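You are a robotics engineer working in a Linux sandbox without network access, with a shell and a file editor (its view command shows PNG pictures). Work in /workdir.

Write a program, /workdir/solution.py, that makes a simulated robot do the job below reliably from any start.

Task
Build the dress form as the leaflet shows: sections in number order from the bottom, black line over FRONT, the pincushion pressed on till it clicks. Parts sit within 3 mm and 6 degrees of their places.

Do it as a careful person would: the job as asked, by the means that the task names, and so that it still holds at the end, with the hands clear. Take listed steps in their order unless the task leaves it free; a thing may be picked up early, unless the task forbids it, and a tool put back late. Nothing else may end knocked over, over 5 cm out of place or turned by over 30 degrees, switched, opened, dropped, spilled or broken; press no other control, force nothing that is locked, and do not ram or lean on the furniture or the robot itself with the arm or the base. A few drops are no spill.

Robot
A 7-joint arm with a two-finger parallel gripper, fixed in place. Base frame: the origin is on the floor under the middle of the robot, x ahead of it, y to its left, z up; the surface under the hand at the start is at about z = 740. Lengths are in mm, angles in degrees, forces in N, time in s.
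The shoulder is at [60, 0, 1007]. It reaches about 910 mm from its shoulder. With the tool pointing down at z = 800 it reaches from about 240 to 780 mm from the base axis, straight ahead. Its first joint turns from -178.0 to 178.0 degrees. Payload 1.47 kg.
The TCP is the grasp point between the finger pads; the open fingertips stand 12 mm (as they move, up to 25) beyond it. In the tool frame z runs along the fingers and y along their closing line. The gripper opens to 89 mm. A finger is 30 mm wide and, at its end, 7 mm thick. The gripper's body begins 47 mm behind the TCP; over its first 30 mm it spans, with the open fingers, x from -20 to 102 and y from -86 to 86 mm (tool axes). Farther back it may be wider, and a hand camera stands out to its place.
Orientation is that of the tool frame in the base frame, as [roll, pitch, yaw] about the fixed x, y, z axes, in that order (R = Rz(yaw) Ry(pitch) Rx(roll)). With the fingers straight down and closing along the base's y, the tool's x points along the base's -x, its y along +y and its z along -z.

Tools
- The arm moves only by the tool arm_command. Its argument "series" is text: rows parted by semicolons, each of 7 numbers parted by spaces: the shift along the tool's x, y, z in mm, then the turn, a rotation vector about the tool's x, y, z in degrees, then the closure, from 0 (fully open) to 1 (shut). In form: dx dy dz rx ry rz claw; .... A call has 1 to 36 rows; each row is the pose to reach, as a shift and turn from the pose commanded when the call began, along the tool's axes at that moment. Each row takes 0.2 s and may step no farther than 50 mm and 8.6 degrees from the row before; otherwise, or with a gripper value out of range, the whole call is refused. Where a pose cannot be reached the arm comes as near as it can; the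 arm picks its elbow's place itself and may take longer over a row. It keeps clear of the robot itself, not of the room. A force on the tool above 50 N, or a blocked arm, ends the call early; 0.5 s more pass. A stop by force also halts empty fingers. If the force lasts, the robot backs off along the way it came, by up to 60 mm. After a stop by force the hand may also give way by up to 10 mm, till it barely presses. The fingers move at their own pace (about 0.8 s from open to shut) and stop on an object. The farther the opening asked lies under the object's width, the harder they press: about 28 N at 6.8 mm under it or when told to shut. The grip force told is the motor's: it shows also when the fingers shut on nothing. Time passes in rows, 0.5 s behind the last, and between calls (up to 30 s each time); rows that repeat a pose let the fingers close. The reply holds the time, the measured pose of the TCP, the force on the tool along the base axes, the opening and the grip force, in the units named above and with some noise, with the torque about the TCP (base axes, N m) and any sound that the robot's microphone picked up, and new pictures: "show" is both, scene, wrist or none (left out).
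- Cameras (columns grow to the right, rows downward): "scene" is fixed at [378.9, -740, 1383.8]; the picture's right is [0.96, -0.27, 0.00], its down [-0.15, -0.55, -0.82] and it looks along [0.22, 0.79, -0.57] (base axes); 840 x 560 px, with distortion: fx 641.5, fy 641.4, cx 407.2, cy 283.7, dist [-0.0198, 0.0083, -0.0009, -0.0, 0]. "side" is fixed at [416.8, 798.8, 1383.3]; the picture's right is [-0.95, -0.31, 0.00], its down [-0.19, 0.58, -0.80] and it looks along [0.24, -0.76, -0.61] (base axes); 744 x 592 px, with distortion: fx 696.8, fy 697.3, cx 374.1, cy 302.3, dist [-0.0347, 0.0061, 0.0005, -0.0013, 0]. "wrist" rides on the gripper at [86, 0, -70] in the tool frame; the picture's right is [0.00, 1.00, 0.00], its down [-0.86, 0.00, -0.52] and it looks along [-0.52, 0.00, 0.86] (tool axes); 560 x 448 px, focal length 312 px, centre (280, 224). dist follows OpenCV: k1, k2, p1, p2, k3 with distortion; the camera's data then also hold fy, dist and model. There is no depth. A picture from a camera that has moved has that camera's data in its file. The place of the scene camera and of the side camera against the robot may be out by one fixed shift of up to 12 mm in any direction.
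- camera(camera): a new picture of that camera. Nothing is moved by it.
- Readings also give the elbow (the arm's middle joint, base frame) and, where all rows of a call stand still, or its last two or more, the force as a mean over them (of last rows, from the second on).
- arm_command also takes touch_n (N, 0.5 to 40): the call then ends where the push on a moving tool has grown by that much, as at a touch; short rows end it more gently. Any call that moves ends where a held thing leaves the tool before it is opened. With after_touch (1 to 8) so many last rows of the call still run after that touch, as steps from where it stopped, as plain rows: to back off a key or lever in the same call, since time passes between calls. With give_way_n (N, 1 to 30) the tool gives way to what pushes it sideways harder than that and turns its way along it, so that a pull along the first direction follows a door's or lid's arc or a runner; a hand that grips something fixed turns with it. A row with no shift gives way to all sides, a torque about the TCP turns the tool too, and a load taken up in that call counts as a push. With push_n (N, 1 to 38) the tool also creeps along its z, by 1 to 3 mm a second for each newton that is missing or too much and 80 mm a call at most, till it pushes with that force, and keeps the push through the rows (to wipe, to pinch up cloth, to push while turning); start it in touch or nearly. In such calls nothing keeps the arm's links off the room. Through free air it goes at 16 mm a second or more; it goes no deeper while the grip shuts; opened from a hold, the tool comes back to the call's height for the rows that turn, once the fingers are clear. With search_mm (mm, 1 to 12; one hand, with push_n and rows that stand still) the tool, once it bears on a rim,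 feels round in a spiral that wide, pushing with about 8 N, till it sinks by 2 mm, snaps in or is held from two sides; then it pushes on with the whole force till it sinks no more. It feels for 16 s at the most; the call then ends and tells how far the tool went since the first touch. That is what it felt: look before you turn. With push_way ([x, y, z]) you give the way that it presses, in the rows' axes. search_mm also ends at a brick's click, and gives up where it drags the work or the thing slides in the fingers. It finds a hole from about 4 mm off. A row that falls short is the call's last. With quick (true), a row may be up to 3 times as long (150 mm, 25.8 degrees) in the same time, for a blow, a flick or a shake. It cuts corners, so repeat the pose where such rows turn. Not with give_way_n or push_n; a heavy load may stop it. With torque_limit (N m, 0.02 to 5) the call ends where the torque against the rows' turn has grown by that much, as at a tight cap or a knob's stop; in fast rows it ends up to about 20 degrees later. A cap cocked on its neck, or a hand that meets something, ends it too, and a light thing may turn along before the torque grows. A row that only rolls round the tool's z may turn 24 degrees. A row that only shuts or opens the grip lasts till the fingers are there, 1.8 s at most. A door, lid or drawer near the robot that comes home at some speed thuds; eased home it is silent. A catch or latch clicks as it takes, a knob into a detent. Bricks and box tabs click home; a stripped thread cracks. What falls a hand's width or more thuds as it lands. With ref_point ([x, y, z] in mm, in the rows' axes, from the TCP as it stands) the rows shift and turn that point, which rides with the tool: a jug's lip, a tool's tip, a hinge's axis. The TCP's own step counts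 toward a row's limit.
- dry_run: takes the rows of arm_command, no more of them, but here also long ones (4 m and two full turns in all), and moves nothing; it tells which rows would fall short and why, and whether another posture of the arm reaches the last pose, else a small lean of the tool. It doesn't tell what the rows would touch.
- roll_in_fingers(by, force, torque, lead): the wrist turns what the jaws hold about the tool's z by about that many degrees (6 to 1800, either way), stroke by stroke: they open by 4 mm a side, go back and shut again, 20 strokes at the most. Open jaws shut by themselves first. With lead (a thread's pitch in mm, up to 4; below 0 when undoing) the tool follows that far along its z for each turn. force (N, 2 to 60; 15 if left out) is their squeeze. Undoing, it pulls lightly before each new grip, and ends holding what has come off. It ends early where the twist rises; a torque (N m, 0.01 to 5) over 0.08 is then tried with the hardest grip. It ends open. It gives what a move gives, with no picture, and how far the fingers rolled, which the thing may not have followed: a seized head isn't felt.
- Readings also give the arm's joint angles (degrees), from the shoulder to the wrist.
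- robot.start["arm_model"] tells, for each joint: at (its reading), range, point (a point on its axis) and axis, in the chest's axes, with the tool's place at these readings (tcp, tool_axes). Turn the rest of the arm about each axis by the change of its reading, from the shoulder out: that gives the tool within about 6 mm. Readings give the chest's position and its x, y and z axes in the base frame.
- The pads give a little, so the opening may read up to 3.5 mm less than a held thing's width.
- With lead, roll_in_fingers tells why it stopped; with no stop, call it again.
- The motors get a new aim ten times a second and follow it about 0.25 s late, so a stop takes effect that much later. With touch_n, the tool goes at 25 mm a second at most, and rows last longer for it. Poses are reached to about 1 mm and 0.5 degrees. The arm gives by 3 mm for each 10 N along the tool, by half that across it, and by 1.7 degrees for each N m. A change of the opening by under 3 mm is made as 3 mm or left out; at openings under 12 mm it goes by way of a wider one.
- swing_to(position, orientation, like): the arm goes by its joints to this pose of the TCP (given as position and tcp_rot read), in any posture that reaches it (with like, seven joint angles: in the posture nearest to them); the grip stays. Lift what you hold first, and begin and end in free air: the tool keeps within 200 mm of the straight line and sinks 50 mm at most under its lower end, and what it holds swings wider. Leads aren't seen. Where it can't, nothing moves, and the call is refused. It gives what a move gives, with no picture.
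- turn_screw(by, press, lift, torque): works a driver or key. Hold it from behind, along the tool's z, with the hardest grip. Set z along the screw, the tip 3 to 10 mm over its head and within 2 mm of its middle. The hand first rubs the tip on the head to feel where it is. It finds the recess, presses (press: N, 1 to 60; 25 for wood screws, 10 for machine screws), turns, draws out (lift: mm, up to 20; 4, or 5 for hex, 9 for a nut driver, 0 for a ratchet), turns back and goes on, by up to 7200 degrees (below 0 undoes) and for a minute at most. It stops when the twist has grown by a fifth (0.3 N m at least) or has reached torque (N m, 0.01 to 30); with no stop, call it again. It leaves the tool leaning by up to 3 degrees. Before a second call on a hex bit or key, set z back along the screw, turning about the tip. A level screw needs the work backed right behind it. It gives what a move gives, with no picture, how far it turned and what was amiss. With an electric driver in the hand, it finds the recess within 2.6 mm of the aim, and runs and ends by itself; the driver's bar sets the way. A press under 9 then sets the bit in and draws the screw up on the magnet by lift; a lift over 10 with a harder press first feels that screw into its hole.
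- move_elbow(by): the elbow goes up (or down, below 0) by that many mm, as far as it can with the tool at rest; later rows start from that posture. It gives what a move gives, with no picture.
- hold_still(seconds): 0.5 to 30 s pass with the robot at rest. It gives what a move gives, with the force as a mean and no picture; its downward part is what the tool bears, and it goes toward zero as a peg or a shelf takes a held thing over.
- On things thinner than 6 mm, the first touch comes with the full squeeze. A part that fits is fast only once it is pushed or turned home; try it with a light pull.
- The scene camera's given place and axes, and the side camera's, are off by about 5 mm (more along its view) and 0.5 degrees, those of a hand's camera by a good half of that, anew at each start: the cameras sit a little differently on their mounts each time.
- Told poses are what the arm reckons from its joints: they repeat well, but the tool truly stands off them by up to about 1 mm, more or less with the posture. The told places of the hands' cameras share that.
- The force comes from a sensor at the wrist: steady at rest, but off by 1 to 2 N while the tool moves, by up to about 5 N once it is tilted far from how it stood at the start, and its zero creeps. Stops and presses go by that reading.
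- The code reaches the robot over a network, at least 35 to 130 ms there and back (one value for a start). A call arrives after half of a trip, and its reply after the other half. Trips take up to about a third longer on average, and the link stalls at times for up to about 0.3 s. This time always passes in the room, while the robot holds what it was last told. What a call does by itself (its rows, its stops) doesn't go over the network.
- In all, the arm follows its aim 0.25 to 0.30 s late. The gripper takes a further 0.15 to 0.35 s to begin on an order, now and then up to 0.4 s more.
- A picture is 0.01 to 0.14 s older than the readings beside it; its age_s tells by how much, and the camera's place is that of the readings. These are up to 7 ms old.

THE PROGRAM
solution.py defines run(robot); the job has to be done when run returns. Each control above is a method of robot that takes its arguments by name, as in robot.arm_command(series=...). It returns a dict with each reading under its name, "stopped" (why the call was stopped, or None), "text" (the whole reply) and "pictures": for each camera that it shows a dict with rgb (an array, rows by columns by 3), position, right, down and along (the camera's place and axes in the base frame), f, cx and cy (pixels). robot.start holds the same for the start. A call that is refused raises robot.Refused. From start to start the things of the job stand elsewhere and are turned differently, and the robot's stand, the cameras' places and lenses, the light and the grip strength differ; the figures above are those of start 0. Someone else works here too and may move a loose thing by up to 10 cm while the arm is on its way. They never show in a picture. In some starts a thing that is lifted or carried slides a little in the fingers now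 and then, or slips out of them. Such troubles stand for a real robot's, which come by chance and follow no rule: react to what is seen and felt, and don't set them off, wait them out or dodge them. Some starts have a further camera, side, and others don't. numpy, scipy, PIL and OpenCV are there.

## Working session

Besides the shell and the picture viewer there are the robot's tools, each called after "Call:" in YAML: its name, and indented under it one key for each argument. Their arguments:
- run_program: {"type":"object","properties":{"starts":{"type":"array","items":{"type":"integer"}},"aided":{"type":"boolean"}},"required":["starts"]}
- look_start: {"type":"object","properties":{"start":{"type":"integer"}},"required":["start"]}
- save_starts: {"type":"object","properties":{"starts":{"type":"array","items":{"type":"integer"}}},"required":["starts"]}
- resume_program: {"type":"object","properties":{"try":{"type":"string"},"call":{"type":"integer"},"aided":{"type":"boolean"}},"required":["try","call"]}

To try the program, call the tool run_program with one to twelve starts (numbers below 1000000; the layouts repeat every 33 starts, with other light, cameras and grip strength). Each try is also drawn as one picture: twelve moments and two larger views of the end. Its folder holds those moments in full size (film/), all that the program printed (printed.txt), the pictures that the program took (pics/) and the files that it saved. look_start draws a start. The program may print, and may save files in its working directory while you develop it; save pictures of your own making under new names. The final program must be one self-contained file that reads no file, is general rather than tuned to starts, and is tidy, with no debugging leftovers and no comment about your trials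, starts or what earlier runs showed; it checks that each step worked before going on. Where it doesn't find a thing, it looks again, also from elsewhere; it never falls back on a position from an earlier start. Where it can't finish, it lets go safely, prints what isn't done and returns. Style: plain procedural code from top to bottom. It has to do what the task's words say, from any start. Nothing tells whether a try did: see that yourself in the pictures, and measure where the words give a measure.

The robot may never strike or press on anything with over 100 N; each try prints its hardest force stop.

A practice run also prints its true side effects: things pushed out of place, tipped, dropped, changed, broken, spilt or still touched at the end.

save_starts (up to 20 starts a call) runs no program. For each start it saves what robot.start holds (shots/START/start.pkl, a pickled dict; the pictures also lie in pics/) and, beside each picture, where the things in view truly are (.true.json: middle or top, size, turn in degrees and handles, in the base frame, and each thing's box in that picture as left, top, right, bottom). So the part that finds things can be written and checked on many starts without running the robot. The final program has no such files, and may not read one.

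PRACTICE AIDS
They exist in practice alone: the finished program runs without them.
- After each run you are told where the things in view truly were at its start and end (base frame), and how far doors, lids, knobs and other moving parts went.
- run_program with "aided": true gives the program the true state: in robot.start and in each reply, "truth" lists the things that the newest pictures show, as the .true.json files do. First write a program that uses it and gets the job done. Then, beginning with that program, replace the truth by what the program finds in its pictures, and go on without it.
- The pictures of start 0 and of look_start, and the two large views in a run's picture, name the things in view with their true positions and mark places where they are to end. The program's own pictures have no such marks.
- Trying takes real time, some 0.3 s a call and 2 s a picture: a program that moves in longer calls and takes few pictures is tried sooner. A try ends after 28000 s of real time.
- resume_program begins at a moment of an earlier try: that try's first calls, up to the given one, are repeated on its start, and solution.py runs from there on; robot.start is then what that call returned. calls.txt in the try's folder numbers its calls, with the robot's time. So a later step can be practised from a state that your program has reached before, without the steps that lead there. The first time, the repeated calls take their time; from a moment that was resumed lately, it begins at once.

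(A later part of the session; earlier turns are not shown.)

```bash
cd /workdir && sed -n 1400,1700p solution.py
```

```text
        return None
    if len(names) < 4 or np.linalg.norm(change[:3, 3]) > 1.5 or np.linalg.norm(turn_of(change)) > 2.5:
        for name, (_, offset) in zip(names, pieces):
            world['poses'][name] = moved @ offset
    return top


def seat_pose(world, name, top, turn):
    """Where a part goes: on the top part's axis, at a heading between that part's and the foot's."""
    period = MODELS[ORDER[ORDER.index(name) - 1]]['period']
    yaw = bearing(world['poses']['foot'][:3, 0])
    twist = wrap(bearing(top[:3, 0]) - yaw, period) / 2 if period else 0
    return frame(carry(top, MODELS[name]['rise'] * UP), (yaw + twist + turn) * UP)


def feel_in(world, tool, slack):
    """Lowers the tool to a pose, yielding sideways where the part catches on a chamfer; tells whether it got there."""
    free = np.array(world['reply']['force'])
    for _ in range(3):
        slide(world, frame((tool[2, 3] - 3 - world['tool'][2, 3]) * UP) @ world['tool'], 1.2, touch_n=4)
        level = world['tool'][2, 3]
        for _ in range(10):
            if world['tool'][2, 3] < max(tool[2, 3] + slack, level - 2.5):
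                break
            force = world['reply']['force'] - free
            step = np.append(np.clip(0.4 * force[:2], -0.5, 0.5), np.clip(0.3 * (force[2] - 11), -1.5, 1))
            command(world, [(*step @ world['tool'][:3, :3], 0, 0, 0)] * 3)
        else:
            return False
        if world['tool'][2, 3] < tool[2, 3] + slack:
            return True
    return False


def fit_on(world):
    """Lowers the held part onto the form and lines it up; where it sticks, lifts it, measures again and retries."""
    name = world['load'][0]
    lead = MODELS[name]['lead']
    measure_load(world, look(world))
    for nudge in ((0, 0), (0, 0), (1.2, 0), (-1.2, 0), (0, 1.2), (0, -1.2)):
        turns = mating_turns(world, name, world['load'][1])
        if not turns or tilt_of(world['load'][1]) < 160:
            break
        turn = turns[0][1]
        ideal = place_in_form(world, name) @ frame(turn=turn * UP)
        travel(world, hover_pose(name, ideal @ inverse(world['load'][1])))
        view = look(world)
        measure_load(world, view)
        top = follow_form(world, [view])
        if top is None:
            world['doubt'] = True
            raise RuntimeError('the form is not as it was')
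        seat = seat_pose(world, name, top, turn)
        slide(world, frame((lead + 14) * UP) @ seat @ inverse(world['load'][1]))
        offset = world['load'][1]
        if measure_load(world, look(world)) < 1.2:
            world['load'] = (name, offset)
        tool = seat @ frame([*nudge, 0]) @ inverse(world['load'][1])
        settle(world, frame((lead + 3) * UP) @ tool)
        if feel_in(world, tool, 5.5 if name == 'pincushion' else 2.5):
            if name not in ('post', 'plate', 'ring', 'pincushion'):
                seat = place_in_form(world, name)
                tool = seat @ inverse(world['load'][1])
                settle(world, frame((world['tool'][2, 3] - tool[2, 3]) * UP) @ tool)
            return seat
        slide(world, frame((lead + 42) * UP) @ tool)
    raise RuntimeError(f'the {name} would not go on')


def sits_in(seat, name, T):
    change = inverse(seat) @ T
    return (np.linalg.norm(change[:2, 3]) < 2.5 and change[2, 3] < max(3.5, 0.4 * MODELS[name]['lead'])
            and tilt_of(change) < (12 if name == 'ring' else 7))


def check_seated(world, name, seat):
    """Looks whether a part that was let go sits in its place."""
    world['poses'][name] = seat
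    slide(world, frame(-45 * unit(world['tool'][:3, 0] * [1, 1, 0])) @ world['tool'])
    view = look(world)
    others = things(world, name)
    T = fit([view], alone(name), seat, others, LOOSE)
    score = support(view, MODELS[name], T, others)[0]
    if score < 0.25:
        forget(world, name)
        world['doubt'] = True
        raise RuntimeError(f'the {name} did not stay on the form')
    if not sits_in(seat, name, T):
        world['poses'][name] = T
        raise RuntimeError(f'the {name} is not seated')
    world['poses'][name] = levelled(fit([view], alone(name), seat, others, ON_FORM, (2, 2)), seat[2, 3])
    world['built'] += 1
    world['refused'].clear()


def unexplained(world, views, name):
    """Half-size pictures that are 1 where a part's colour shows, 0 where other things stand, and -1 elsewhere."""
    maps = [(2 * colour_mask(world, view, MODELS[name]['colour']).astype(np.float32) - 1)
            * ~covered(view, things(world, name) + [(view['fingers'], view['tool'])], 1) for view in views]
    return [cv2.resize(signs, None, fx=0.5, fy=0.5, interpolation=cv2.INTER_AREA) for signs in maps]


def cover(views, maps, name, T):
    return sum((paint(np.zeros(signs.shape, np.uint8), view, [(MODELS[name], T)], 0.5, 0.5) * signs).sum()
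               for view, signs in zip(views, maps))


def find_on_top(world, views, name):
    """The likeliest pose of a part on the part below it, in its place or askew, and how well that is borne out."""
    seat, maps, others = place_in_form(world, name), unexplained(world, views, name), things(world, name)
    best, chance = [frame(MODELS[name]['lead'] * UP) @ seat], np.random.default_rng(0)
    for spread in (14, 7, 4, 2):
        steps = chance.normal(0, spread, (500, 6)) * [1, 1, 0.3, 0.8, 0.8, 1.5]
        tried = [frame(step[:3]) @ turned(T, step[3:], T[:3, 3]) for T, step in zip(best * 500, steps)]
        best = sorted(best + tried, key=lambda T: cover(views, maps, name, T))[-25:]
    found = [fit(views, alone(name), T, others, LOOSE, (6, 4, 3, 2, 4, 3, 2, 2)) for T in [seat] + best]
    scores = [min(judge(world, view, name, T)[0] for view in views) for T in found]
    return found[np.argmax(scores)], max(scores)


def fallen_on_top(world, views, bare):
    """Whether the part due next explains the pictures better than a bare top; if it sits well, it counts as built."""
    if world['built'] == len(ORDER) or ORDER[world['built']] in world['poses']:
        return False
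    name = ORDER[world['built']]
    T, score = find_on_top(world, views, name)
    if score < np.clip(bare, 0.33, 0.6):
        return False
    seat, period = place_in_form(world, name), MODELS[name]['period']
    twist = wrap(turn_of(inverse(seat) @ T)[2], period) if period else 0
    world['poses'][name] = T
    if score > 0.5 and sits_in(seat, name, T) and abs(twist) < 3.5:
        world['poses'][name] = levelled(T, seat[2, 3])
        world['built'] += 1
    return True


def check_form(world):
    """Looks at the form from its sides for a part that fell on it, and no longer counts what has left its place."""
    views, place = [], world['poses'][ORDER[world['built'] - 1]][:3, 3] + 20 * UP
    for side in (70, -70):
        view = look_at(world, place, bearing(place) + side * np.array([1, 1.4, 0.6, 1.8]), (55, 42), (240, 320))
        views += [view] if view else []
    if not views:
        raise RuntimeError('the form cannot be seen from anywhere')
    follow_form(world, views)
    for name in ORDER[:world['built']][::-1]:
        T = fit(views, alone(name), world['poses'][name], things(world, name), ON_FORM)
        bare = verdict(world, views, name, T)
        if fallen_on_top(world, views, bare) or bare > 0.38:
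            break
        filled = name != 'foot' and cover(views, unexplained(world, views, name), name, T) > -40
        if filled and find_on_top(world, views, name)[1] < 0.5:
            break
        print(f'The {name} is no longer in its place.')
        forget(world, name)
        world['built'] -= 1
    world['doubt'] = False


def press_home(world):
    """Presses on the pincushion with the shut fingertips, a little harder each time, until it clicks."""
    top = carry(world['poses']['pincushion'], UP * MODELS['pincushion']['corners'][:, 2].max())
    set_fingers(world, 0)
    tool = pointing(top + finger_reach(0) * UP, bearing(world['tool'][:3, 0]))
    travel(world, frame(40 * UP) @ tool)
    settle(world, frame(8 * UP) @ tool)
    rest = world['reply']['force'][2]
    slide(world, frame(-3 * UP) @ tool, 1.2, touch_n=3)
    for _ in range(40):
        clicked = world['clicked']
        way = inverse(world['tool']) @ tool
        command(world, [(*np.clip(way[:2, 3] / 2, -0.5, 0.5), 1.5, 0, 0, 0)] * 2)
        if clicked or world['reply']['force'][2] - rest > 46 or world['tool'][2, 3] < tool[2, 3] - 6:
            break
    for _ in range(12):
        way = inverse(world['tool']) @ tool
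        command(world, [(*np.clip(way[:2, 3] / 2, -0.5, 0.5), -3, 0, 0, 0)] * 2)
        if world['reply']['force'][2] - rest < 4:
            break
    rise(world, 50)
    if not world['clicked']:
        world['doubt'] = True
        raise RuntimeError('the pincushion has not clicked')
    world['done'] = True


def moving_grasps(world, name):
    """Grasps at any lean, those first with which the part can be set down most nearly upright."""
    T, candidates = world['poses'][name], []
    under = clearance_under(world, name, T)
    sunk = max(0, -under) + 4 * (under > 30 or by_the_robot(T[:3, 3]))
    for clearance in (2,) if lies_flat(world, name) else (2, 5, 9):
        for tool, width, cost in grasps(name, T, range(-64, 65, 4), sunk + clearance):
            up = T[:3, 2] @ tool[:3, :3]
            left = np.degrees(np.arccos(-up[2].clip(-1, 1))) - np.interp(unit(up[:2])[0], [-1, 0, 1], [36, 22, 60])
            candidates.append((tool, width, cost + clearance + 4 * max(0, left)))
    return clear_grasps(world, name, candidates)


def in_the_way(world, name):
    """The nearest loose part that can be taken, where the loose parts round about are what hinders a grasp."""
    place = world['poses'][name][:3, 3]
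    near = sorted((np.linalg.norm(world['poses'][other][:3, 3] - place), other) for other in loose_parts(world))
    rest = dict(world['poses'])
    for count, (_, other) in enumerate(near[1:5]):
        del rest[other]
        if moving_grasps(dict(world, poses=rest), name):
            return next((other for _, other in near[count + 1:0:-1] if moving_grasps(world, other)), None)
    return None


def move_aside(world, name, spin=0):
    """Takes a part in any way that has room and sets it down where it is easy to get at."""
    views, _ = inspect(world, name)
    found = moving_grasps(world, name)
    if not found:
        other = in_the_way(world, name)
        if other:
            world['hemmed in'].add(name)
            return move_aside(world, other)
        for first, last in drags(world, name)[:1]:
            return drag(world, name, first, last)
        world['put off'].add((name, world['built']))
        raise RuntimeError(f'the {name} cannot be taken where it lies')
    pick(world, name, found[0], views)
    put_down(world, spin)


def add_part(world, name):
    """Puts the next part on the form, or else lays it where it can be seen and taken better."""
    if name not in world['poses']:
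        raise RuntimeError(f'the {name} is not to be found')
    views, sure = inspect(world, name)
    grasp = direct_grasp(world, name)
    if not (sure and grasp):
        return move_aside(world, name, 0 if sure else 180)
    pick(world, name, grasp, views)
    world['clicked'] = False
    seat = fit_on(world)
    release(world)
    check_seated(world, name, seat)


def next_step(world, failures):
    """Does whatever is most pressing. Parts that the growing form would block are moved while it is still low."""
    rise(world)
    if world['load']:
        return put_down(world) if failures < 3 else let_go(world)
    if not world['calibrated']:
        return survey(world)
    if not world['built']:
        return find_foot(world)
    if world['doubt']:
        return check_form(world)
    if world['built'] == len(ORDER):
        return press_home(world)
    search(world, missing_parts(world))
    for name in sorted(loose_parts(world), key=lambda name: -round(world['poses'][name][2, 3])):
        if (name, world['built']) not in world['put off'] and not ready_in_time(world, name):
            return move_aside(world, name)
    return add_part(world, ORDER[world['built']])


def begin(robot):
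    """What the program knows of the world, as it stands at the start."""
    world = {'robot': robot, 'arm': arm_chain(robot.start), 'mount': np.eye(4), 'table': 740.0, 'wall': 920.0,
             'centre': 0.0, 'poses': {}, 'last_seen': {}, 'built': 0, 'load': (), 'aim': 88.8, 'put off': set(),
             'hemmed in': set(), 'refused': [], 'calibrated': False, 'doubt': False, 'clicked': False, 'done': False}
    take_reading(world, robot.start)
    world['eye'] = carry(inverse(world['tool']), robot.start['pictures']['wrist']['position'])
    return world


def run(robot):
    world = begin(robot)
    failures = idle = highest = 0
    while not world['done'] and failures < 8 and idle < 40:
        try:
            next_step(world, failures)
            failures = 0
        except Exception as trouble:
            print('Trouble:', trouble)
            failures += 1
        idle, highest = (0, world['built']) if world['built'] > highest else (idle + 1, highest)
    try:
        if world['load']:
            let_go(world)
        rise(world, 40)
    except Exception as trouble:
        print('Trouble:', trouble)
    if world['done']:
        print('The dress form is built, and the pincushion has clicked home.')
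    else:
        print('Not done:', ', '.join(ORDER[world['built']:]) or 'pressing the pincushion home')
```

Call:
run_program:
  starts: [26,27,28,29,30,31,32]
  aided: false

```text
start 26: the program ran to its end; ended at 992 s after 743 calls; force stops 0; side effects: none; picture: runs/038_start26/film.png
truly, at the start (base frame, mm): iron form foot middle [440.0, 114.0, 755.0], turned -173.0 degrees; form post middle [520.0, -144.0, 774.0], turned -137.0 degrees; form plate middle [503.0, -20.0, 753.0], turned 74.0 degrees; seat section middle [612.0, -137.0, 751.0], turned -60.0 degrees; hip section middle [629.0, 325.0, 751.0], turned -98.0 degrees; haunch section middle [524.0, -285.0, 751.0], turned -60.0 degrees; belly section middle [648.0, 50.0, 751.0], turned -115.0 degrees; waist section middle [726.0, -161.0, 751.0], turned -45.0 degrees; midriff section middle [378.0, -51.0, 751.0], turned -120.0 degrees; rib section middle [720.0, 280.0, 751.0], turned -66.0 degrees; bust section middle [648.0, -254.0, 751.0], turned -89.0 degrees; chest section middle [539.0, 306.0, 751.0], turned 84.0 degrees; shoulder section middle [698.0, 160.0, 751.0], turned -75.0 degrees; form neck middle [704.0, -344.0, 759.0], turned 12.0 degrees; neck ring middle [643.0, 443.0, 744.0], turned -139.0 degrees; red pincushion middle [738.0, 53.0, 754.0], turned -156.0 degrees
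truly, at the end (base frame, mm): iron form foot middle [440.0, 114.0, 755.0], turned -173.0 degrees; form post middle [440.0, 114.0, 786.0], turned 8.0 degrees; form plate middle [440.0, 114.0, 819.0], turned -172.0 degrees; seat section middle [441.0, 113.0, 837.0], turned -172.0 degrees; hip section middle [440.0, 112.0, 854.0], turned -173.0 degrees; haunch section middle [441.0, 112.0, 871.0], turned -173.0 degrees; belly section middle [441.0, 114.0, 888.0], turned -173.0 degrees; waist section middle [440.0, 115.0, 905.0], turned -173.0 degrees; midriff section middle [440.0, 116.0, 922.0], turned -172.0 degrees; rib section middle [440.0, 119.0, 939.0], turned -172.0 degrees; bust section middle [440.0, 118.0, 956.0], turned -172.0 degrees; chest section middle [440.0, 117.0, 973.0], turned -173.0 degrees; shoulder section middle [441.0, 114.0, 990.0], turned -173.0 degrees; form neck middle [441.0, 114.0, 1014.0], turned -173.0 degrees; neck ring middle [440.0, 114.0, 1020.0], turned 165.0 degrees; red pincushion middle [440.0, 114.0, 1038.0], turned 82.0 degrees
The dress form is built, and the pincushion has clicked home.

start 27: the program ran to its end; ended at 1062 s after 761 calls; force stops 0; side effects: none; picture: runs/038_start27/film.png
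truly, at the start (base frame, mm): iron form foot middle [567.0, 18.0, 755.0], turned 6.0 degrees; form post middle [704.0, 380.0, 774.0], turned -32.0 degrees; form plate middle [477.0, 173.0, 753.0], turned 108.0 degrees; seat section middle [602.0, -112.0, 751.0], turned -101.0 degrees; hip section middle [625.0, 341.0, 751.0], turned -98.0 degrees; haunch section middle [486.0, -218.0, 751.0], turned -144.0 degrees; belly section middle [613.0, 210.0, 751.0], turned -112.0 degrees; waist section middle [686.0, -110.0, 751.0], turned -84.0 degrees; midriff section middle [503.0, -101.0, 751.0], turned 165.0 degrees; rib section middle [727.0, 309.0, 751.0], turned -97.0 degrees; bust section middle [646.0, -254.0, 751.0], turned -110.0 degrees; chest section middle [421.0, 306.0, 751.0], turned -55.0 degrees; shoulder section middle [721.0, 197.0, 751.0], turned -106.0 degrees; form neck middle [671.0, 30.0, 759.0], turned 19.0 degrees; neck ring middle [401.0, 85.0, 744.0], turned -33.0 degrees; red pincushion middle [742.0, 30.0, 754.0], turned -66.0 degrees
truly, at the end (base frame, mm): iron form foot middle [567.0, 18.0, 755.0], turned 6.0 degrees; form post middle [567.0, 18.0, 786.0], turned -85.0 degrees; form plate middle [567.0, 18.0, 819.0], turned -174.0 degrees; seat section middle [567.0, 20.0, 837.0], turned 5.0 degrees; hip section middle [567.0, 20.0, 854.0], turned 6.0 degrees; haunch section middle [567.0, 20.0, 871.0], turned 6.0 degrees; belly section middle [568.0, 19.0, 888.0], turned 6.0 degrees; waist section middle [568.0, 17.0, 905.0], turned 6.0 degrees; midriff section middle [568.0, 16.0, 922.0], turned 6.0 degrees; rib section middle [568.0, 13.0, 939.0], turned 6.0 degrees; bust section middle [568.0, 14.0, 956.0], turned 6.0 degrees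; chest section middle [568.0, 16.0, 973.0], turned 6.0 degrees; shoulder section middle [568.0, 19.0, 990.0], turned 6.0 degrees; form neck middle [567.0, 19.0, 1014.0], turned 5.0 degrees; neck ring middle [568.0, 18.0, 1020.0], turned 147.0 degrees; red pincushion middle [567.0, 19.0, 1038.0], turned -53.0 degrees
The dress form is built, and the pincushion has clicked home.

start 28: the program ran to its end; ended at 2256 s after 1092 calls; force stops 0; side effects: none; picture: runs/038_start28/film.png
truly, at the start (base frame, mm): iron form foot middle [371.0, 45.0, 755.0], turned 8.0 degrees; form post middle [478.0, 40.0, 774.0], turned -79.0 degrees; form plate middle [451.0, 202.0, 753.0], turned -91.0 degrees; seat section middle [647.0, -70.0, 751.0], turned -98.0 degrees; hip section middle [618.0, 244.0, 751.0], turned -97.0 degrees; haunch section middle [440.0, -290.0, 751.0], turned 162.0 degrees; belly section middle [536.0, 132.0, 751.0], turned -89.0 degrees; waist section middle [706.0, -204.0, 751.0], turned -66.0 degrees; midriff section middle [566.0, -103.0, 751.0], turned -82.0 degrees; rib section middle [720.0, 282.0, 751.0], turned -72.0 degrees; bust section middle [602.0, -275.0, 751.0], turned -135.0 degrees; chest section middle [527.0, 255.0, 751.0], turned -79.0 degrees; shoulder section middle [641.0, 131.0, 751.0], turned -118.0 degrees; form neck middle [743.0, -304.0, 759.0], turned 136.0 degrees; neck ring middle [443.0, -169.0, 744.0], turned 89.0 degrees; red pincushion middle [649.0, 36.0, 754.0], turned 86.0 degrees
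truly, at the end (base frame, mm): iron form foot middle [371.0, 45.0, 755.0], turned 8.0 degrees; form post middle [478.0, 40.0, 774.0], turned -79.0 degrees; form plate middle [400.0, 322.0, 753.0], turned -79.0 degrees; seat section middle [647.0, -70.0, 751.0], turned -98.0 degrees; hip section middle [618.0, 244.0, 751.0], turned -97.0 degrees; haunch section middle [440.0, -290.0, 751.0], turned 162.0 degrees; belly section middle [536.0, 132.0, 751.0], turned -89.0 degrees; waist section middle [706.0, -204.0, 751.0], turned -66.0 degrees; midriff section middle [566.0, -103.0, 751.0], turned -82.0 degrees; rib section middle [720.0, 282.0, 751.0], turned -72.0 degrees; bust section middle [602.0, -275.0, 751.0], turned -135.0 degrees; chest section middle [527.0, 255.0, 751.0], turned -79.0 degrees; shoulder section middle [641.0, 131.0, 751.0], turned -118.0 degrees; form neck middle [743.0, -304.0, 759.0], turned 136.0 degrees; neck ring middle [443.0, -169.0, 744.0], turned 89.0 degrees; red pincushion middle [649.0, 36.0, 754.0], turned 86.0 degrees
Not done: post, plate, seat, hip, haunch, belly, waist, midriff, rib, bust, chest, shoulder, neck, ring, pincushion

start 29: the program ran to its end; ended at 1123 s after 794 calls; force stops 0; side effects: none; picture: runs/038_start29/film.png
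truly, at the start (base frame, mm): iron form foot middle [592.0, 0.0, 755.0], turned 162.0 degrees; form post middle [754.0, -21.0, 774.0], turned -163.0 degrees; form plate middle [458.0, 43.0, 753.0], turned -121.0 degrees; seat section middle [660.0, -174.0, 751.0], turned -95.0 degrees; hip section middle [682.0, 250.0, 751.0], turned -84.0 degrees; haunch section middle [483.0, -296.0, 751.0], turned -128.0 degrees; belly section middle [609.0, 137.0, 751.0], turned -97.0 degrees; waist section middle [749.0, -157.0, 751.0], turned -95.0 degrees; midriff section middle [566.0, -165.0, 751.0], turned 138.0 degrees; rib section middle [763.0, 298.0, 751.0], turned -86.0 degrees; bust section middle [641.0, -289.0, 751.0], turned -109.0 degrees; chest section middle [489.0, 171.0, 751.0], turned -70.0 degrees; shoulder section middle [757.0, 85.0, 751.0], turned -115.0 degrees; form neck middle [775.0, -296.0, 759.0], turned -84.0 degrees; neck ring middle [704.0, -11.0, 744.0], turned -176.0 degrees; red pincushion middle [711.0, -79.0, 754.0], turned -114.0 degrees
truly, at the end (base frame, mm): iron form foot middle [592.0, 0.0, 755.0], turned 162.0 degrees; form post middle [592.0, 0.0, 786.0], turned 162.0 degrees; form plate middle [592.0, 1.0, 819.0], turned 162.0 degrees; seat section middle [591.0, -1.0, 837.0], turned 162.0 degrees; hip section middle [591.0, -1.0, 854.0], turned 162.0 degrees; haunch section middle [591.0, -2.0, 871.0], turned 162.0 degrees; belly section middle [592.0, 0.0, 888.0], turned 162.0 degrees; waist section middle [592.0, 1.0, 905.0], turned 162.0 degrees; midriff section middle [593.0, 3.0, 922.0], turned 162.0 degrees; rib section middle [594.0, 6.0, 939.0], turned 162.0 degrees; bust section middle [594.0, 5.0, 956.0],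 turned 162.0 degrees; chest section middle [593.0, 3.0, 973.0], turned 163.0 degrees; shoulder section middle [593.0, 1.0, 990.0], turned 163.0 degrees; form neck middle [593.0, 0.0, 1014.0], turned 164.0 degrees; neck ring middle [593.0, 1.0, 1020.0], turned 130.0 degrees; red pincushion middle [593.0, 1.0, 1038.0], turned -173.0 degrees
Trouble: the fingers did not close on the shoulder as they should
The dress form is built, and the pincushion has clicked home.

start 30: the program ran to its end; ended at 1037 s after 748 calls; force stops 0; side effects: none; picture: runs/038_start30/film.png
truly, at the start (base frame, mm): iron form foot middle [406.0, -77.0, 755.0], turned -76.0 degrees; form post middle [591.0, -189.0, 774.0], turned -95.0 degrees; form plate middle [443.0, 60.0, 753.0], turned -142.0 degrees; seat section middle [677.0, -183.0, 751.0], turned -80.0 degrees; hip section middle [660.0, 303.0, 751.0], turned -88.0 degrees; haunch section middle [549.0, -265.0, 751.0], turned -83.0 degrees; belly section middle [607.0, 181.0, 751.0], turned -71.0 degrees; waist section middle [762.0, -168.0, 751.0], turned -103.0 degrees; midriff section middle [534.0, -76.0, 751.0], turned -148.0 degrees; rib section middle [849.0, 195.0, 751.0], turned -122.0 degrees; bust section middle [710.0, -295.0, 751.0], turned -118.0 degrees; chest section middle [548.0, 294.0, 751.0], turned -101.0 degrees; shoulder section middle [709.0, 143.0, 751.0], turned -124.0 degrees; form neck middle [751.0, -413.0, 759.0], turned 33.0 degrees; neck ring middle [570.0, 37.0, 744.0], turned 137.0 degrees; red pincushion middle [771.0, 47.0, 754.0], turned 113.0 degrees
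truly, at the end (base frame, mm): iron form foot middle [406.0, -77.0, 755.0], turned -76.0 degrees; form post middle [406.0, -78.0, 786.0], turned 104.0 degrees; form plate middle [407.0, -78.0, 819.0], turned 104.0 degrees; seat section middle [409.0, -78.0, 837.0], turned -76.0 degrees; hip section middle [409.0, -77.0, 854.0], turned -76.0 degrees; haunch section middle [409.0, -78.0, 871.0], turned -76.0 degrees; belly section middle [407.0, -78.0, 888.0], turned -76.0 degrees; waist section middle [406.0, -78.0, 905.0], turned -76.0 degrees; midriff section middle [404.0, -78.0, 922.0], turned -76.0 degrees; rib section middle [401.0, -79.0, 939.0], turned -76.0 degrees; bust section middle [402.0, -79.0, 956.0], turned -76.0 degrees; chest section middle [403.0, -79.0, 973.0], turned -77.0 degrees; shoulder section middle [406.0, -78.0, 990.0], turned -77.0 degrees; form neck middle [406.0, -79.0, 1014.0], turned -77.0 degrees; neck ring middle [405.0, -79.0, 1020.0], turned 113.0 degrees; red pincushion middle [406.0, -79.0, 1038.0], turned 26.0 degrees
The dress form is built, and the pincushion has clicked home.

start 31: the program ran to its end; ended at 979 s after 724 calls; force stops 0; side effects: none; picture: runs/038_start31/film.png
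truly, at the start (base frame, mm): iron form foot middle [422.0, 96.0, 755.0], turned 58.0 degrees; form post middle [423.0, -214.0, 774.0], turned -63.0 degrees; form plate middle [465.0, 239.0, 753.0], turned 25.0 degrees; seat section middle [641.0, 25.0, 751.0], turned -97.0 degrees; hip section middle [628.0, 392.0, 751.0], turned 96.0 degrees; haunch section middle [519.0, -232.0, 751.0], turned -74.0 degrees; belly section middle [602.0, 267.0, 751.0], turned -120.0 degrees; waist section middle [601.0, -95.0, 751.0], turned -104.0 degrees; midriff section middle [525.0, -38.0, 751.0], turned -88.0 degrees; rib section middle [738.0, 323.0, 751.0], turned -94.0 degrees; bust section middle [672.0, -228.0, 751.0], turned -85.0 degrees; chest section middle [468.0, 386.0, 751.0], turned -85.0 degrees; shoulder section middle [708.0, 213.0, 751.0], turned -51.0 degrees; form neck middle [437.0, -32.0, 759.0], turned 144.0 degrees; neck ring middle [575.0, 131.0, 744.0], turned -22.0 degrees; red pincushion middle [715.0, 42.0, 754.0], turned 119.0 degrees
truly, at the end (base frame, mm): iron form foot middle [422.0, 96.0, 755.0], turned 58.0 degrees; form post middle [422.0, 96.0, 786.0], turned -32.0 degrees; form plate middle [422.0, 96.0, 819.0], turned 58.0 degrees; seat section middle [421.0, 98.0, 837.0], turned 58.0 degrees; hip section middle [420.0, 98.0, 854.0], turned 59.0 degrees; haunch section middle [421.0, 98.0, 871.0], turned 58.0 degrees; belly section middle [422.0, 97.0, 888.0], turned 58.0 degrees; waist section middle [423.0, 96.0, 905.0], turned 58.0 degrees; midriff section middle [424.0, 95.0, 922.0], turned 59.0 degrees; rib section middle [427.0, 94.0, 939.0], turned 59.0 degrees; bust section middle [426.0, 95.0, 956.0], turned 59.0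 degrees; chest section middle [425.0, 95.0, 973.0], turned 59.0 degrees; shoulder section middle [423.0, 96.0, 990.0], turned 58.0 degrees; form neck middle [423.0, 97.0, 1014.0], turned 58.0 degrees; neck ring middle [423.0, 96.0, 1020.0], turned 43.0 degrees; red pincushion middle [423.0, 96.0, 1038.0], turned 168.0 degrees
The dress form is built, and the pincushion has clicked home.

start 32: the program ran to its end; ended at 911 s after 692 calls; force stops 0; side effects: none; picture: runs/038_start32/film.png
truly, at the start (base frame, mm): iron form foot middle [418.0, -108.0, 755.0], turned -179.0 degrees; form post middle [494.0, -20.0, 774.0], turned 64.0 degrees; form plate middle [378.0, 46.0, 753.0], turned 160.0 degrees; seat section middle [615.0, -216.0, 751.0], turned -82.0 degrees; hip section middle [619.0, 221.0, 751.0], turned -94.0 degrees; haunch section middle [487.0, -358.0, 751.0], turned -91.0 degrees; belly section middle [586.0, 28.0, 751.0], turned -83.0 degrees; waist section middle [700.0, -212.0, 751.0], turned -64.0 degrees; midriff section middle [450.0, -232.0, 751.0], turned 41.0 degrees; rib section middle [727.0, 197.0, 751.0], turned -60.0 degrees; bust section middle [617.0, -360.0, 751.0], turned -92.0 degrees; chest section middle [442.0, 235.0, 751.0], turned -58.0 degrees; shoulder section middle [703.0, 37.0, 751.0], turned -113.0 degrees; form neck middle [646.0, -447.0, 759.0], turned 140.0 degrees; neck ring middle [704.0, -117.0, 744.0], turned -137.0 degrees; red pincushion middle [635.0, -87.0, 754.0], turned 165.0 degrees
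truly, at the end (base frame, mm): iron form foot middle [418.0, -108.0, 755.0], turned -179.0 degrees; form post middle [418.0, -108.0, 786.0], turned 1.0 degrees; form plate middle [418.0, -109.0, 819.0], turned -179.0 degrees; seat section middle [418.0, -110.0, 837.0], turned -179.0 degrees; hip section middle [417.0, -111.0, 854.0], turned -179.0 degrees; haunch section middle [417.0, -111.0, 871.0], turned -179.0 degrees; belly section middle [417.0, -110.0, 888.0], turned -179.0 degrees; waist section middle [417.0, -108.0, 905.0], turned -179.0 degrees; midriff section middle [418.0, -107.0, 922.0], turned -179.0 degrees; rib section middle [417.0, -104.0, 939.0], turned -179.0 degrees; bust section middle [417.0, -105.0, 956.0], turned -179.0 degrees; chest section middle [417.0, -106.0, 973.0], turned -179.0 degrees; shoulder section middle [417.0, -109.0, 990.0], turned -179.0 degrees; form neck middle [417.0, -109.0, 1014.0], turned -179.0 degrees; neck ring middle [417.0, -108.0, 1020.0], turned 52.0 degrees; red pincushion middle [417.0, -109.0, 1038.0], turned 21.0 degrees
The dress form is built, and the pincushion has clicked home.
```

View /workdir/runs/038_start28/film.png

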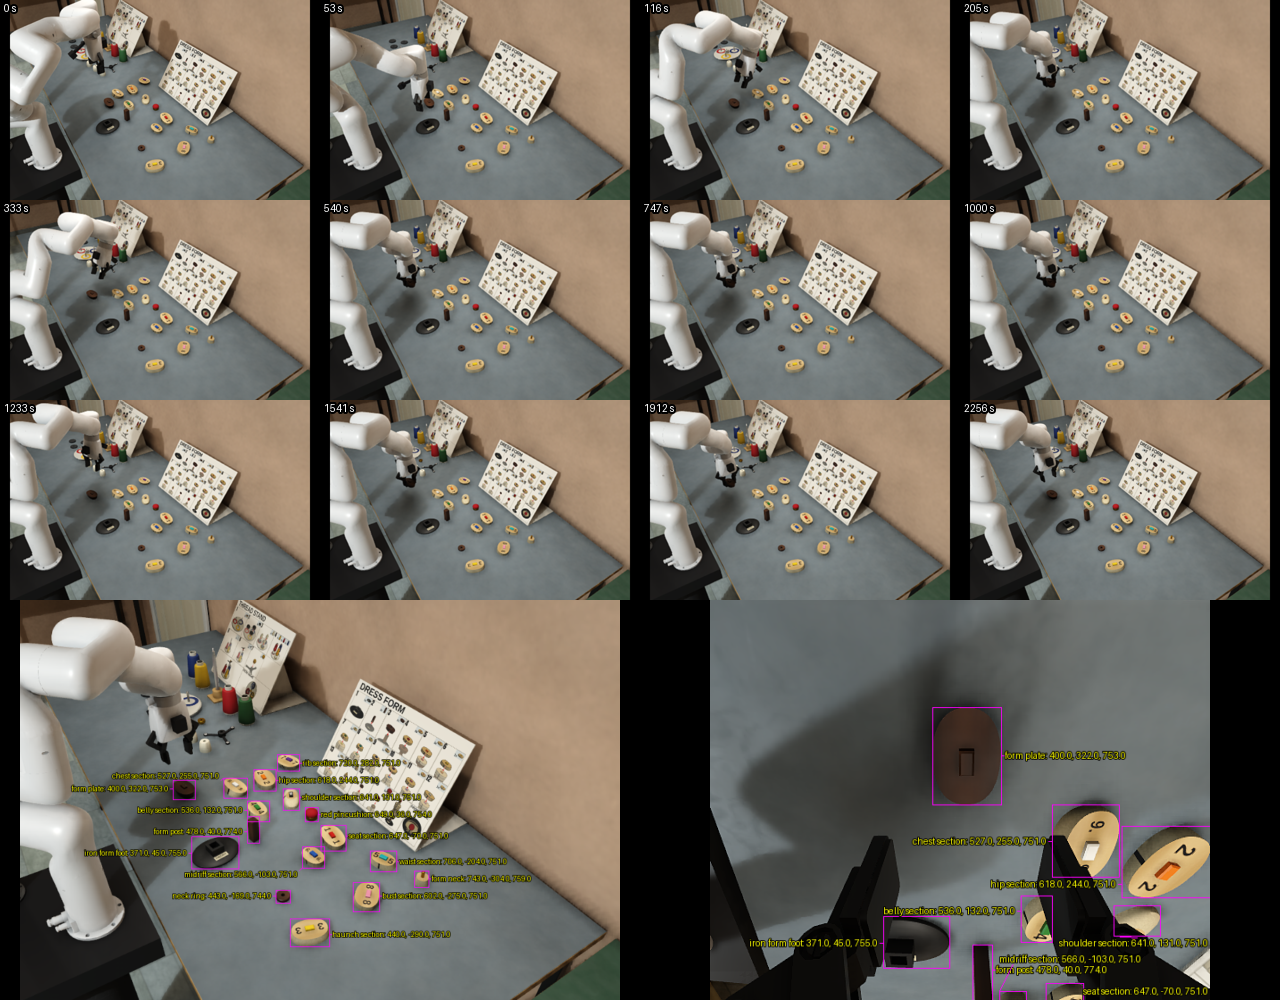

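```bash
cd /workdir && cat runs/038_start28/printed.txt; sed -n 60,150p runs/038_start28/calls.txt | cut -c1-170; cat mk.sh; cat resume.py; cat x_resume.py; cat dbg.py
```

```text
Not done: post, plate, seat, hip, haunch, belly, waist, midriff, rib, bust, chest, shoulder, neck, ring, pincushion
60 113.7 s arm_command
61 115.6 s arm_command
62 117.2 s swing_to
63 118.7 s swing_to
64 119.5 s arm_command
65 120.4 s arm_command
66 124.0 s arm_command
67 124.8 s arm_command
68 125.5 s arm_command
69 127.3 s arm_command
70 128.5 s arm_command
71 130.5 s arm_command
72 131.3 s arm_command
73 148.6 s swing_to
74 150.2 s arm_command
75 153.8 s arm_command
76 156.2 s arm_command
77 157.8 s arm_command
78 159.8 s arm_command
79 160.8 s arm_command
80 162.8 s swing_to
81 163.6 s arm_command
82 165.6 s swing_to
83 166.9 s swing_to
84 167.7 s arm_command
85 169.6 s arm_command
86 171.2 s swing_to
87 172.7 s swing_to
88 173.5 s arm_command
89 174.4 s arm_command
90 178.0 s arm_command
91 178.8 s arm_command
92 179.6 s arm_command
93 180.3 s arm_command
94 181.2 s arm_command
95 181.9 s arm_command
96 182.8 s arm_command
97 184.5 s arm_command
98 185.7 s arm_command
99 187.7 s arm_command
100 188.5 s arm_command
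101 205.2 s swing_to
102 206.0 s arm_command
103 209.7 s arm_command
104 211.8 s arm_command
105 213.4 s arm_command
106 215.4 s arm_command
107 216.4 s arm_command
108 218.6 s swing_to
109 219.4 s arm_command
110 221.4 s swing_to
111 222.7 s swing_to
112 223.5 s arm_command
113 225.4 s arm_command
114 227.0 s swing_to
115 228.6 s swing_to
116 229.3 s arm_command
117 230.2 s arm_command
118 233.8 s arm_command
119 234.6 s arm_command
120 235.4 s arm_command
121 236.2 s arm_command
122 237.0 s arm_command
123 237.8 s arm_command
124 238.5 s arm_command
125 240.3 s arm_command
126 241.5 s arm_command
127 243.5 s arm_command
128 244.3 s arm_command
129 261.6 s swing_to
130 262.4 s arm_command
131 266.1 s arm_command
132 268.2 s arm_command
133 270.0 s arm_command
134 272.0 s arm_command
135 272.9 s arm_command
136 275.0 s swing_to
137 275.8 s arm_command
138 277.9 s swing_to
139 279.1 s swing_to
140 279.9 s arm_command
141 281.9 s arm_command
142 283.4 s swing_to
143 285.0 s swing_to
144 285.8 s arm_command
145 286.7 s arm_command
146 290.2 s arm_command
147 291.0 s arm_command
148 291.8 s arm_command
149 293.6 s arm_command
150 294.8 s arm_command
cd /workdir; cat src/[a-z]_*.py dbg.py "$@" > solution.py; python3 -c "import ast;ast.parse(open('solution.py').read())"
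"""resume.py RUN CALL 'python statements run first' -> x_resume.py"""
import sys,pickle,base64
run,call,first=sys.argv[1],int(sys.argv[2]),sys.argv[3] if len(sys.argv)>3 else 'pass'
L=[l for l in pickle.load(open(f'runs/{run}/looks.pkl','rb')) if l['call']<=call][-1]
print('snapshot at call',L['call'],'built',L['world']['built'],'load',L['world']['load'][:1])
open('x_resume.py','w').write(f'''
import base64
_SNAP = pickle.loads(base64.b64decode({base64.b64encode(pickle.dumps(L['world']))!r}))
_begin = begin
def begin(robot):
    world = _begin(robot) if 'arm_model' in robot.start and 'wrist' in robot.start.get('pictures', {{}}) else dict(robot=robot)
    world.update(_SNAP); world.setdefault('clicked', False); world.setdefault('centre', 0.); world.setdefault('hemmed in', set()); world.setdefault('refused', []); world['last_seen'] = world['last_seen'] if isinstance(world['last_seen'], dict) else {{}}
    take_reading(world, robot.start)
    try:
        {first}
    except RuntimeError as e: print('first:', e)
    return world
''')

import base64
_SNAP = pickle.loads(base64.b64decode(b'gASViRIAAAAAAAB9lCiMA2FybZR9lCiMAmF0lIwWbnVtcHkuX2NvcmUubXVsdGlhcnJheZSMDF9yZWNvbnN0cnVjdJSTlIwFbnVtcHmUjAduZGFycmF5lJOUSwCFlEMBYpSHlFKUKEsBSweFlGgHjAVkdHlwZZSTlIwCZjiUiYiHlFKUKEsDjAE8lE5OTkr/////Sv////9LAHSUYolDONejcD0Kd0LAzczMzMzM9D9cj8L1KFwFwOF6FK5HEVlACtejcD0Ktz/Xo3A9CpdTQClcj8L1iGFAlHSUYowGcG9pbnRzlGgGaAlLAIWUaAuHlFKUKEsBSwdLA4aUaBOJQ6gAAAAAAABOQPp+arx0k5g/AAAAAAB4j0AAAAAAAABOQPp+arx0k5g/AAAAAAB4j0BPHhZqTVNQQO3T8ZiByg/AmpmZmZlPlEBcj8L1KHRaQEMEHEKVukLAzczMzMxKlEAuPgXAeIZ3QOZciqvKUHDAmpmZmZlnlEAuPgXAeIZ3QOZciqvKUHDAmpmZmZlnlEB0sP7PYTB7QDRG66hqWHPAAAAAAADkkkCUdJRijARheGVzlGgGaAlLAIWUaAuHlFKUKEsBSwdLA4aUaBOJQ6gAAAAAAAAAAAAAAAAAAAAAAAAAAAAA8D9nNhubITfjP/Xb31Kmluk/AAAAAAAAAAAo7U+JpaSSP/xSLFzM1ou/sQAbnOL97z/v6+x9L2PkPx/X9mguqug/jJ2cT9kFUr9HDkDWvSjoP489Wcto+uO/dISvIXetyb+0IZdU92TkP8PYY/G2qOg/m8dZHTw3Oj/8TyTZ/6lTP0TQGiBGXkC/gzZYOv7/77+UdJRijAR0b29slGgGaAlLAIWUaAuHlFKUKEsBSwRLBIaUaBOJQ4Asvh2V+f/vv8m/WzAYBWK/tfuLeuCrUz+6TiMtlTN7QL4Yty5aBmK/X5qu1Pr/7z+uXDG6NFVAv6sJou4DWnPA5m6l1EOnU7+3vnRzWmtAv4WDWDr+/++/zczMzMyMkEAAAAAAAAAAAAAAAAAAAAAAAAAAAAAAAAAAAAAAAADwP5R0lGJ1jAVtb3VudJRoBmgJSwCFlGgLh5RSlChLAUsESwSGlGgTiUOArnkpW/3/7z+a0cg5JRdTP1+FasO2rFE/wi/aPWif2z9DLRHHuyhTv+PbIqnu/+8/+p4g5Lznbz8qKxlBOokFwOJW2oOkmVG/xzNThF/qb78OiNDf7v/vPy+0kHj3cea/AAAAAAAAAAAAAAAAAAAAAAAAAAAAAAAAAAAAAAAA8D+UdJRijAV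0YWJsZZRoBIwGc2NhbGFylJOUaBCMAmY4lImIh5RSlChLA2gUTk5OSv////9K/////0sAdJRiQwgqw83qiCKHQJSGlFKUjAR3YWxslGg2aDlDCA+UGIiyFY5AlIaUUpSMBmNlbnRyZZRoNmg5QwhsOjBToCJowJSGlFKUjAVwb3Nlc5R9lCiMB2xlYWZsZXSUaAZoCUsAhZRoC4eUUpQoSwFLBEsEhpRoE4lDgFaTKBz3/+8/tmbznlPZZ7/Afe/3abgLvw+UGIiynYhA9sFmTzLZZz8uC2jB9f/vP7UApq3bpFK/USWYQKJ9a8ATP+ypBHUNPyuuHToxpFI/K8+mo/7/7z+XgqAzJiCHQAAAAAAAAAAAAAAAAAAAAAAAAAAAAAAAAAAAAAAAAPA/lHSUYowFY2hlc3SUaAZoCUsAhZRoC4eUUpQoSwFLBEsEhpRoE4lDgMLzWlDLx8M/0p3hqJed7z8AAAAAAAAAAKRcE+MJp3hA0p3hqJed77/C81pQy8fDPwAAAAAAAAAA4OUK8w3ySEAAAAAAAAAAAAAAAAAAAAAAAAAAAAAA8D8qw83qiCKHQAAAAAAAAAAAAAAAAAAAAAAAAAAAAAAAAAAAAAAAAPA/lHSUYowFcGxhdGWUaAZoCUsAhZRoC4eUUpQoSwFLBEsEhpRoE4lDgOmN8t/V3++/zVyUMcqptr8AAAAAAAAAAPBSVsvRAoBAzVyUMcqptj/pjfLf1d/vvwAAAAAAAAAATU+fsbKpY0AAAAAAAAAAAAAAAAAAAAAA////////7z8qw83qiCKHQAAAAAAAAAAAAAAAAAAAAAAAAAAAAAAAAAAAAAAAAPA/lHSUYowFYmVsbHmUaAZoCUsAhZRoC4eUUpQoSwFLBEsEhpRoE4lDgCj7yOk5reo/X2Ac9W+s4b8AAAAAAAAAAM4AVo7eooRAX2Ac9W+s4T8o+8jpOa3qPwAAAAAAAAAAy4JrIbB0ZkAAAAAAAAAAAAAAAAAAAAAAAAAAAAAA8D8qw83qiCKHQAAAAAAAAAAAAAAAAAAAAAAAAAAAAAAAAAAAAAAAAPA/lHSUYowEZm9vdJRoBmgJSwCFlGgLh5RSlChLAUsESwSGlGgTiUOABdj+OaTV77+OI2hl6/+5vwAAAAAAAAAAZgyv5PsJfkCOI2hl6/+5PwXY/jmk1e+/AAAAAAAAAAB6Xj7osBFgwAAAAAAAAAAAAAAAAAAAAAD9///////vPyrDzeqIIodAAAAAAAAAAAAAAAAAAAAAAAAAAAAAAAAAAAAAAAAA8D+UdJRijARyaW5nlGgGaAlLAIWUaAuHlFKUKEsBSwRLBIaUaBOJQ4AcPzkxrPPvP2O4MGnlE6w/AAAAAAAAAAD2rd1yNE2AQGO4MGnlE6y/HD85Mazz7z8AAAAAAAAAANyvt0SUuW/AAAAAAAAAAAAAAAAAAAAAAAAAAAAAAPA/KsPN6ogih0AAAAAAAAAAAAAAAAAAAAAAAAAAAAAAAAAAAAAAAADwP5R0lGKMB21pZHJpZmaUaAZoCUsAhZRoC4eUUpQoSwFLBEsEhpRoE4lDgHZIZxz5a9E/X4JFA6TK7r8AAAAAAAAAAMfmGfVyR3hAX4JFA6TK7j92SGcc+WvRPwAAAAAAAAAA/1PL+TT8c8AAAAAAAAAAAAAAAAAAAAAA////////7z8qw83qiCKHQAAAAAAAAAAAAAAAAAAAAAAAAAAAAAAAAAAAAAAAAPA/lHSUYowGaGF1bmNolGgGaAlLAIWUaAuHlFKUKEsBSwRLBIaUaBOJQ4Ap9c2jFVHSP3M0EYxUqe4/AAAAAAAAAABWe8OaOm2AQHM0EYxUqe6/KfXNoxVR0j8AAAAAAAAAAHhx4tdmLX/AAAAAAAAAAAAAAAAAAAAAAAAAAAAAAPA/KsPN6ogih0AAAAAAAAAAAAAAAAAAAAAAAAAAAAAAAAAAAAAAAADwP5R0lGKMBXdhaXN0lGgGaAlLAIWUaAuHlFKUKEsBSwRLBIaUaBOJQ4DmYEcqPNnEPwzsd5Kaku8/AAAAAAAAAAD/GkTQpgl+QAzsd5Kaku+/5mBHKjzZxD8AAAAAAAAAAFJO8TqQv3fAAAAAAAAAAAAAAAAAAAAAAAAAAAAAAPA/KsPN6ogih0AAAAAAAAAAAAAAAAAAAAAAAAAAAAAAAAAAAAAAAADwP5R0lGKMCHNob3VsZGVylGgGaAlLAIWUaAuHlFKUKEsBSwRLBIaUaBOJQ4AwRkG9aOmUP5b4JadK/u8/AAAAAAAAAAA+Em9Ieh2GQJb4JadK/u+/MEZBvWjplD8AAAAAAAAAAHammgZNhVrAAAAAAAAAAAAAAAAAAAAAAAAAAAAAAPA/KsPN6ogih0AAAAAAAAAAAAAAAAAAAAA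AAAAAAAAAAAAAAAAAAADwP5R0lGKMCnBpbmN1c2hpb26UaAZoCUsAhZRoC4eUUpQoSwFLBEsEhpRoE4lDgLmJ5xPd/+8/+SM1zk6jd78AAAAAAAAAALmDT6A0bIRA+SM1zk6jdz+5iecT3f/vPwAAAAAAAAAA4MzdGv8BcsAAAAAAAAAAAAAAAAAAAAAAAAAAAAAA8D8qw83qiCKHQAAAAAAAAAAAAAAAAAAAAAAAAAAAAAAAAAAAAAAAAPA/lHSUYowEcG9zdJRoBmgJSwCFlGgLh5RSlChLAUsESwSGlGgTiUOAroybWp144T9keXcdR8/qvwAAAAAAAAAAh9qw3Y4Cd0BkeXcdR8/qP66Mm1qdeOE/AAAAAAAAAABM1rtL2yN9wAAAAAAAAAAAAAAAAAAAAAAAAAAAAADwPyrDzeqIIodAAAAAAAAAAAAAAAAAAAAAAAAAAAAAAAAAAAAAAAAA8D+UdJRijANyaWKUaAZoCUsAhZRoC4eUUpQoSwFLBEsEhpRoE4lDgGPgc2Bzod8/NuBfn5DR6z8AAAAAAAAAAPhRjDggYYhANuBfn5DR679j4HNgc6HfPwAAAAAAAAAAgnDrKpgoTEAAAAAAAAAAAAAAAAAAAAAA/v//////7z8qw83qiCKHQAAAAAAAAAAAAAAAAAAAAAAAAAAAAAAAAAAAAAAAAPA/lHSUYowEYnVzdJRoBmgJSwCFlGgLh5RSlChLAUsESwSGlGgTiUOAJDHymQ+D078DmnwGAHruvwAAAAAAAAAAYrGUJUKSd0ADmnwGAHruPyQx8pkPg9O/AAAAAAAAAAAu7aVB+0xmQAAAAAAAAAAAAAAAAAAAAAAAAAAAAADwPyrDzeqIIodAAAAAAAAAAAAAAAAAAAAAAAAAAAAAAAAAAAAAAAAA8D+UdJRijANoaXCUaAZoCUsAhZRoC4eUUpQoSwFLBEsEhpRoE4lDgPpk+aWDh8q/hrEx+B1O7z8AAAAAAAAAAF6pszhPiYNAhrEx+B1O77/6ZPmlg4fKvwAAAAAAAAAAiruQ9mwBTEAAAAAAAAAAAAAAAAAAAAAAAAAAAAAA8D8qw83qiCKHQAAAAAAAAAAAAAAAAAAAAAAAAAAAAAAAAAAAAAAAAPA/lHSUYowEc2VhdJRoBmgJSwCFlGgLh5RSlChLAUsESwSGlGgTiUOASSisZI/877/iYn3fAaydvwAAAAAAAAAADE9oaiDKgkDiYn3fAaydP0korGSP/O+/AAAAAAAAAACU5fjr7Vl3wAAAAAAAAAAAAAAAAAAAAAAAAAAAAADwPyrDzeqIIodAAAAAAAAAAAAAAAAAAAAAAAAAAAAAAAAAAAAAAAAA8D+UdJRidYwJbGFzdF9zZWVulH2UKGixaAZoCUsAhZRoC4eUUpQoSwFLBEsEhpRoE4lDgNaeX1qPi8u/K7ZsUxFA7z8AAAAAAAAAAJRCagFlhINAK7ZsUxFA77/Wnl9aj4vLvwAAAAAAAAAARQzBqwkFTEAAAAAAAAAAAAAAAAAAAAAAAAAAAAAA8D8qw83qiCKHQAAAAAAAAAAAAAAAAAAAAAAAAAAAAAAAAAAAAAAAAPA/lHSUYowEbmVja5RoBmgJSwCFlGgLh5RSlChLAUsESwSGlGgTiUOAa5+B9ME05L+1ZkBNR9DovwAAAAAAAAAA63beeFS7gkC1ZkBNR9DoP2ufgfTBNOS/AAAAAAAAAABe9UVc9QqDwAAAAAAAAAAAAAAAAAAAAAABAAAAAADwPyrDzeqIIodAAAAAAAAAAAAAAAAAAAAAAAAAAAAAAAAAAAAAAAAA8D+UdJRiaJVoBmgJSwCFlGgLh5RSlChLAUsESwSGlGgTiUOAK/Bm328A4z+BQb7VWb/pv2pALFDE9ly/YQS8zEvAd0C4svDqWb/pP7Sc9+ZfAOM/kqcSWaKAbD+EBy+ixAN+wJ8LQOgBq1y/fwy/3MGTbL9nm4IH8P/vP5sgfx2KpolAAAAAAAAAAAAAAAAAAAAAAAAAAAAAAAAAAAAAAAAA8D+UdJRidYwFYnVpbHSUSwGMBGxvYWSUKYwDYWltlGg2aDlDCApipH5sfkZAlIaUUpSMB3B1dCBvZmaUj5SMB3JlZnVzZWSUXZSMCmNhbGlicmF0ZWSUiIwFZG91YnSUiYwHY2xpY2tlZJSJjARkb25llImMB29wZW5pbmeUR0BGjMzMzMzNjAZqb2ludHOUaAZoCUsAhZRoC4eUUpQoSwFLB4WUaBOJQzjNzMzMzExIwAAAAAAAAEBAZmZmZmZm5r9mZmZmZoZVQJqZmZmZmRFAmpmZmZkZP0AAAAAAAAAcwJR0lGJoJmgGaAlLAIWUaAuHlFKUKEsBSwRLBIaUaBOJQ4Blldv/D1njPyT9bJU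dv+a/5ajTkRMA1z+amZmZmeGAQASu/T3De+O/ncaAheiB5r/0FayxfXrXvwAAAAAAMIHAUpNXEO5u4D/Af0OyZoloP5dk7pE5deu/MzMzMzMPjkAAAAAAAAAAAAAAAAAAAAAAAAAAAAAAAAAAAAAAAADwP5R0lGKMA2V5ZZRoBmgJSwCFlGgLh5RSlChLAUsDhZRoE4lDGBxGetWbnlVAAKCNRXLaz7+gqt+iqolRwJR0lGJ1Lg=='))
_begin = begin
def begin(robot):
    world = _begin(robot) if 'arm_model' in robot.start and 'wrist' in robot.start.get('pictures', {}) else dict(robot=robot)
    world.update(_SNAP); world.setdefault('clicked', False); world.setdefault('centre', 0.); world.setdefault('hemmed in', set()); world.setdefault('refused', []); world['last_seen'] = world['last_seen'] if isinstance(world['last_seen'], dict) else {}
    take_reading(world, robot.start)
    try:
        pass
    except RuntimeError as e: print('first:', e)
    return world


import pickle, traceback, time
_LOG = []
def log(*a):
    def f(x):
        if isinstance(x, (float, np.floating)): return '%.2f' % x
        if isinstance(x, (np.ndarray, list, tuple)) and len(x) and not isinstance(x[0], str): return '[' + ' '.join('%.2f' % v for v in x) + ']'
        return str(x)
    _LOG.append('%d %.0f ' % (_W['calls'], _W['w']['reply']['t']) + ' '.join(f(x) for x in a))
_W = dict(calls=0, looks=[])
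_print = print
def print(*a):
    log('PRINT', *a, _W['w']['tool'][:3, 3])
    if isinstance(a[-1], Exception) and type(a[-1]) is not RuntimeError: log('CRASH', traceback.format_exc()); _print(traceback.format_exc()[-600:])
    if a != _W.get('last') and str(a) != str(_W.get('last')): _print(*a)
    _W['last'] = a
_take = take_reading
def take_reading(world, reply):
    _W['w'] = world; _W['calls'] += 'pictures' in reply and reply is not world['robot'].start or reply is not world['robot'].start
    extra = [l for l in reply.get('text', '').split('\n') if l.split(':')[0] not in reply and 'as much as was asked' not in l and l.strip()]
    try: _take(world, reply)
    finally:
        if extra: log('TEXT', extra)
        if reply.get('stopped') and 'as was asked' not in reply['stopped']: log('STOP', reply['stopped'], reply['position'], reply['force'])
_look = look
def look(world):
    v = _look(world); r = world['reply']
    _W['looks'].append(dict(call=_W['calls'], pic={k: x for k, x in r['pictures']['wrist'].items() if k != 'rgb'}, tool=world['tool'], opening=world['opening'], truth=r.get('truth'),
                            world={k: (dict(x) if k == 'poses' else x) for k, x in world.items() if k not in ('robot', 'reply')}))
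    for t in r.get('truth') or []:
        c = np.array(t.get('centre', t.get('top')), float); n = t['name']; o = _W.setdefault('true', {}).get(n)
        if o is not None and np.linalg.norm(c - o) > 2.5 and not (world['load'] and world['load'][0] in n): log('TRUEMOVE', n, o, c, t.get('size'))
        _W['true'][n] = c
        if world['load'] and world['load'][0] in n: _W['true'].pop(n)
    return v
_run = run
_survey = survey
def survey(world):
    _survey(world); log('PRINT centre', world['centre'], world['wall'], world['table'], missing_parts(world) or '')
def run(robot):
    t0 = time.process_time()
    sw = robot.swing_to
    def swing(**k):
        try: r = sw(**k)
        except Exception as e: log('REFUSED', _W['w']['joints'], k['like'], e); raise
        d = np.array(r['joint angles']) - k['like']
        if np.linalg.norm(forward(_W['w']['arm'], np.array([k['like']]))[1][0, 3] - r['elbow']) > 25 or abs(d[6]) > 30: log('SWING', _W['w']['joints'], k['like'], d, np.array(r['position']) - k['position'])
        return r
    robot.swing_to = swing
    try: _run(robot)
    except Exception: log('CRASH', traceback.format_exc()); _print(traceback.format_exc()[-700:])
    _print('built', _W['w']['built'], 'cpu', round(time.process_time() - t0))
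    open('log.txt', 'w').write('\n'.join(_LOG) + '\n'); pickle.dump(_W['looks'], open('looks.pkl', 'wb'))
```

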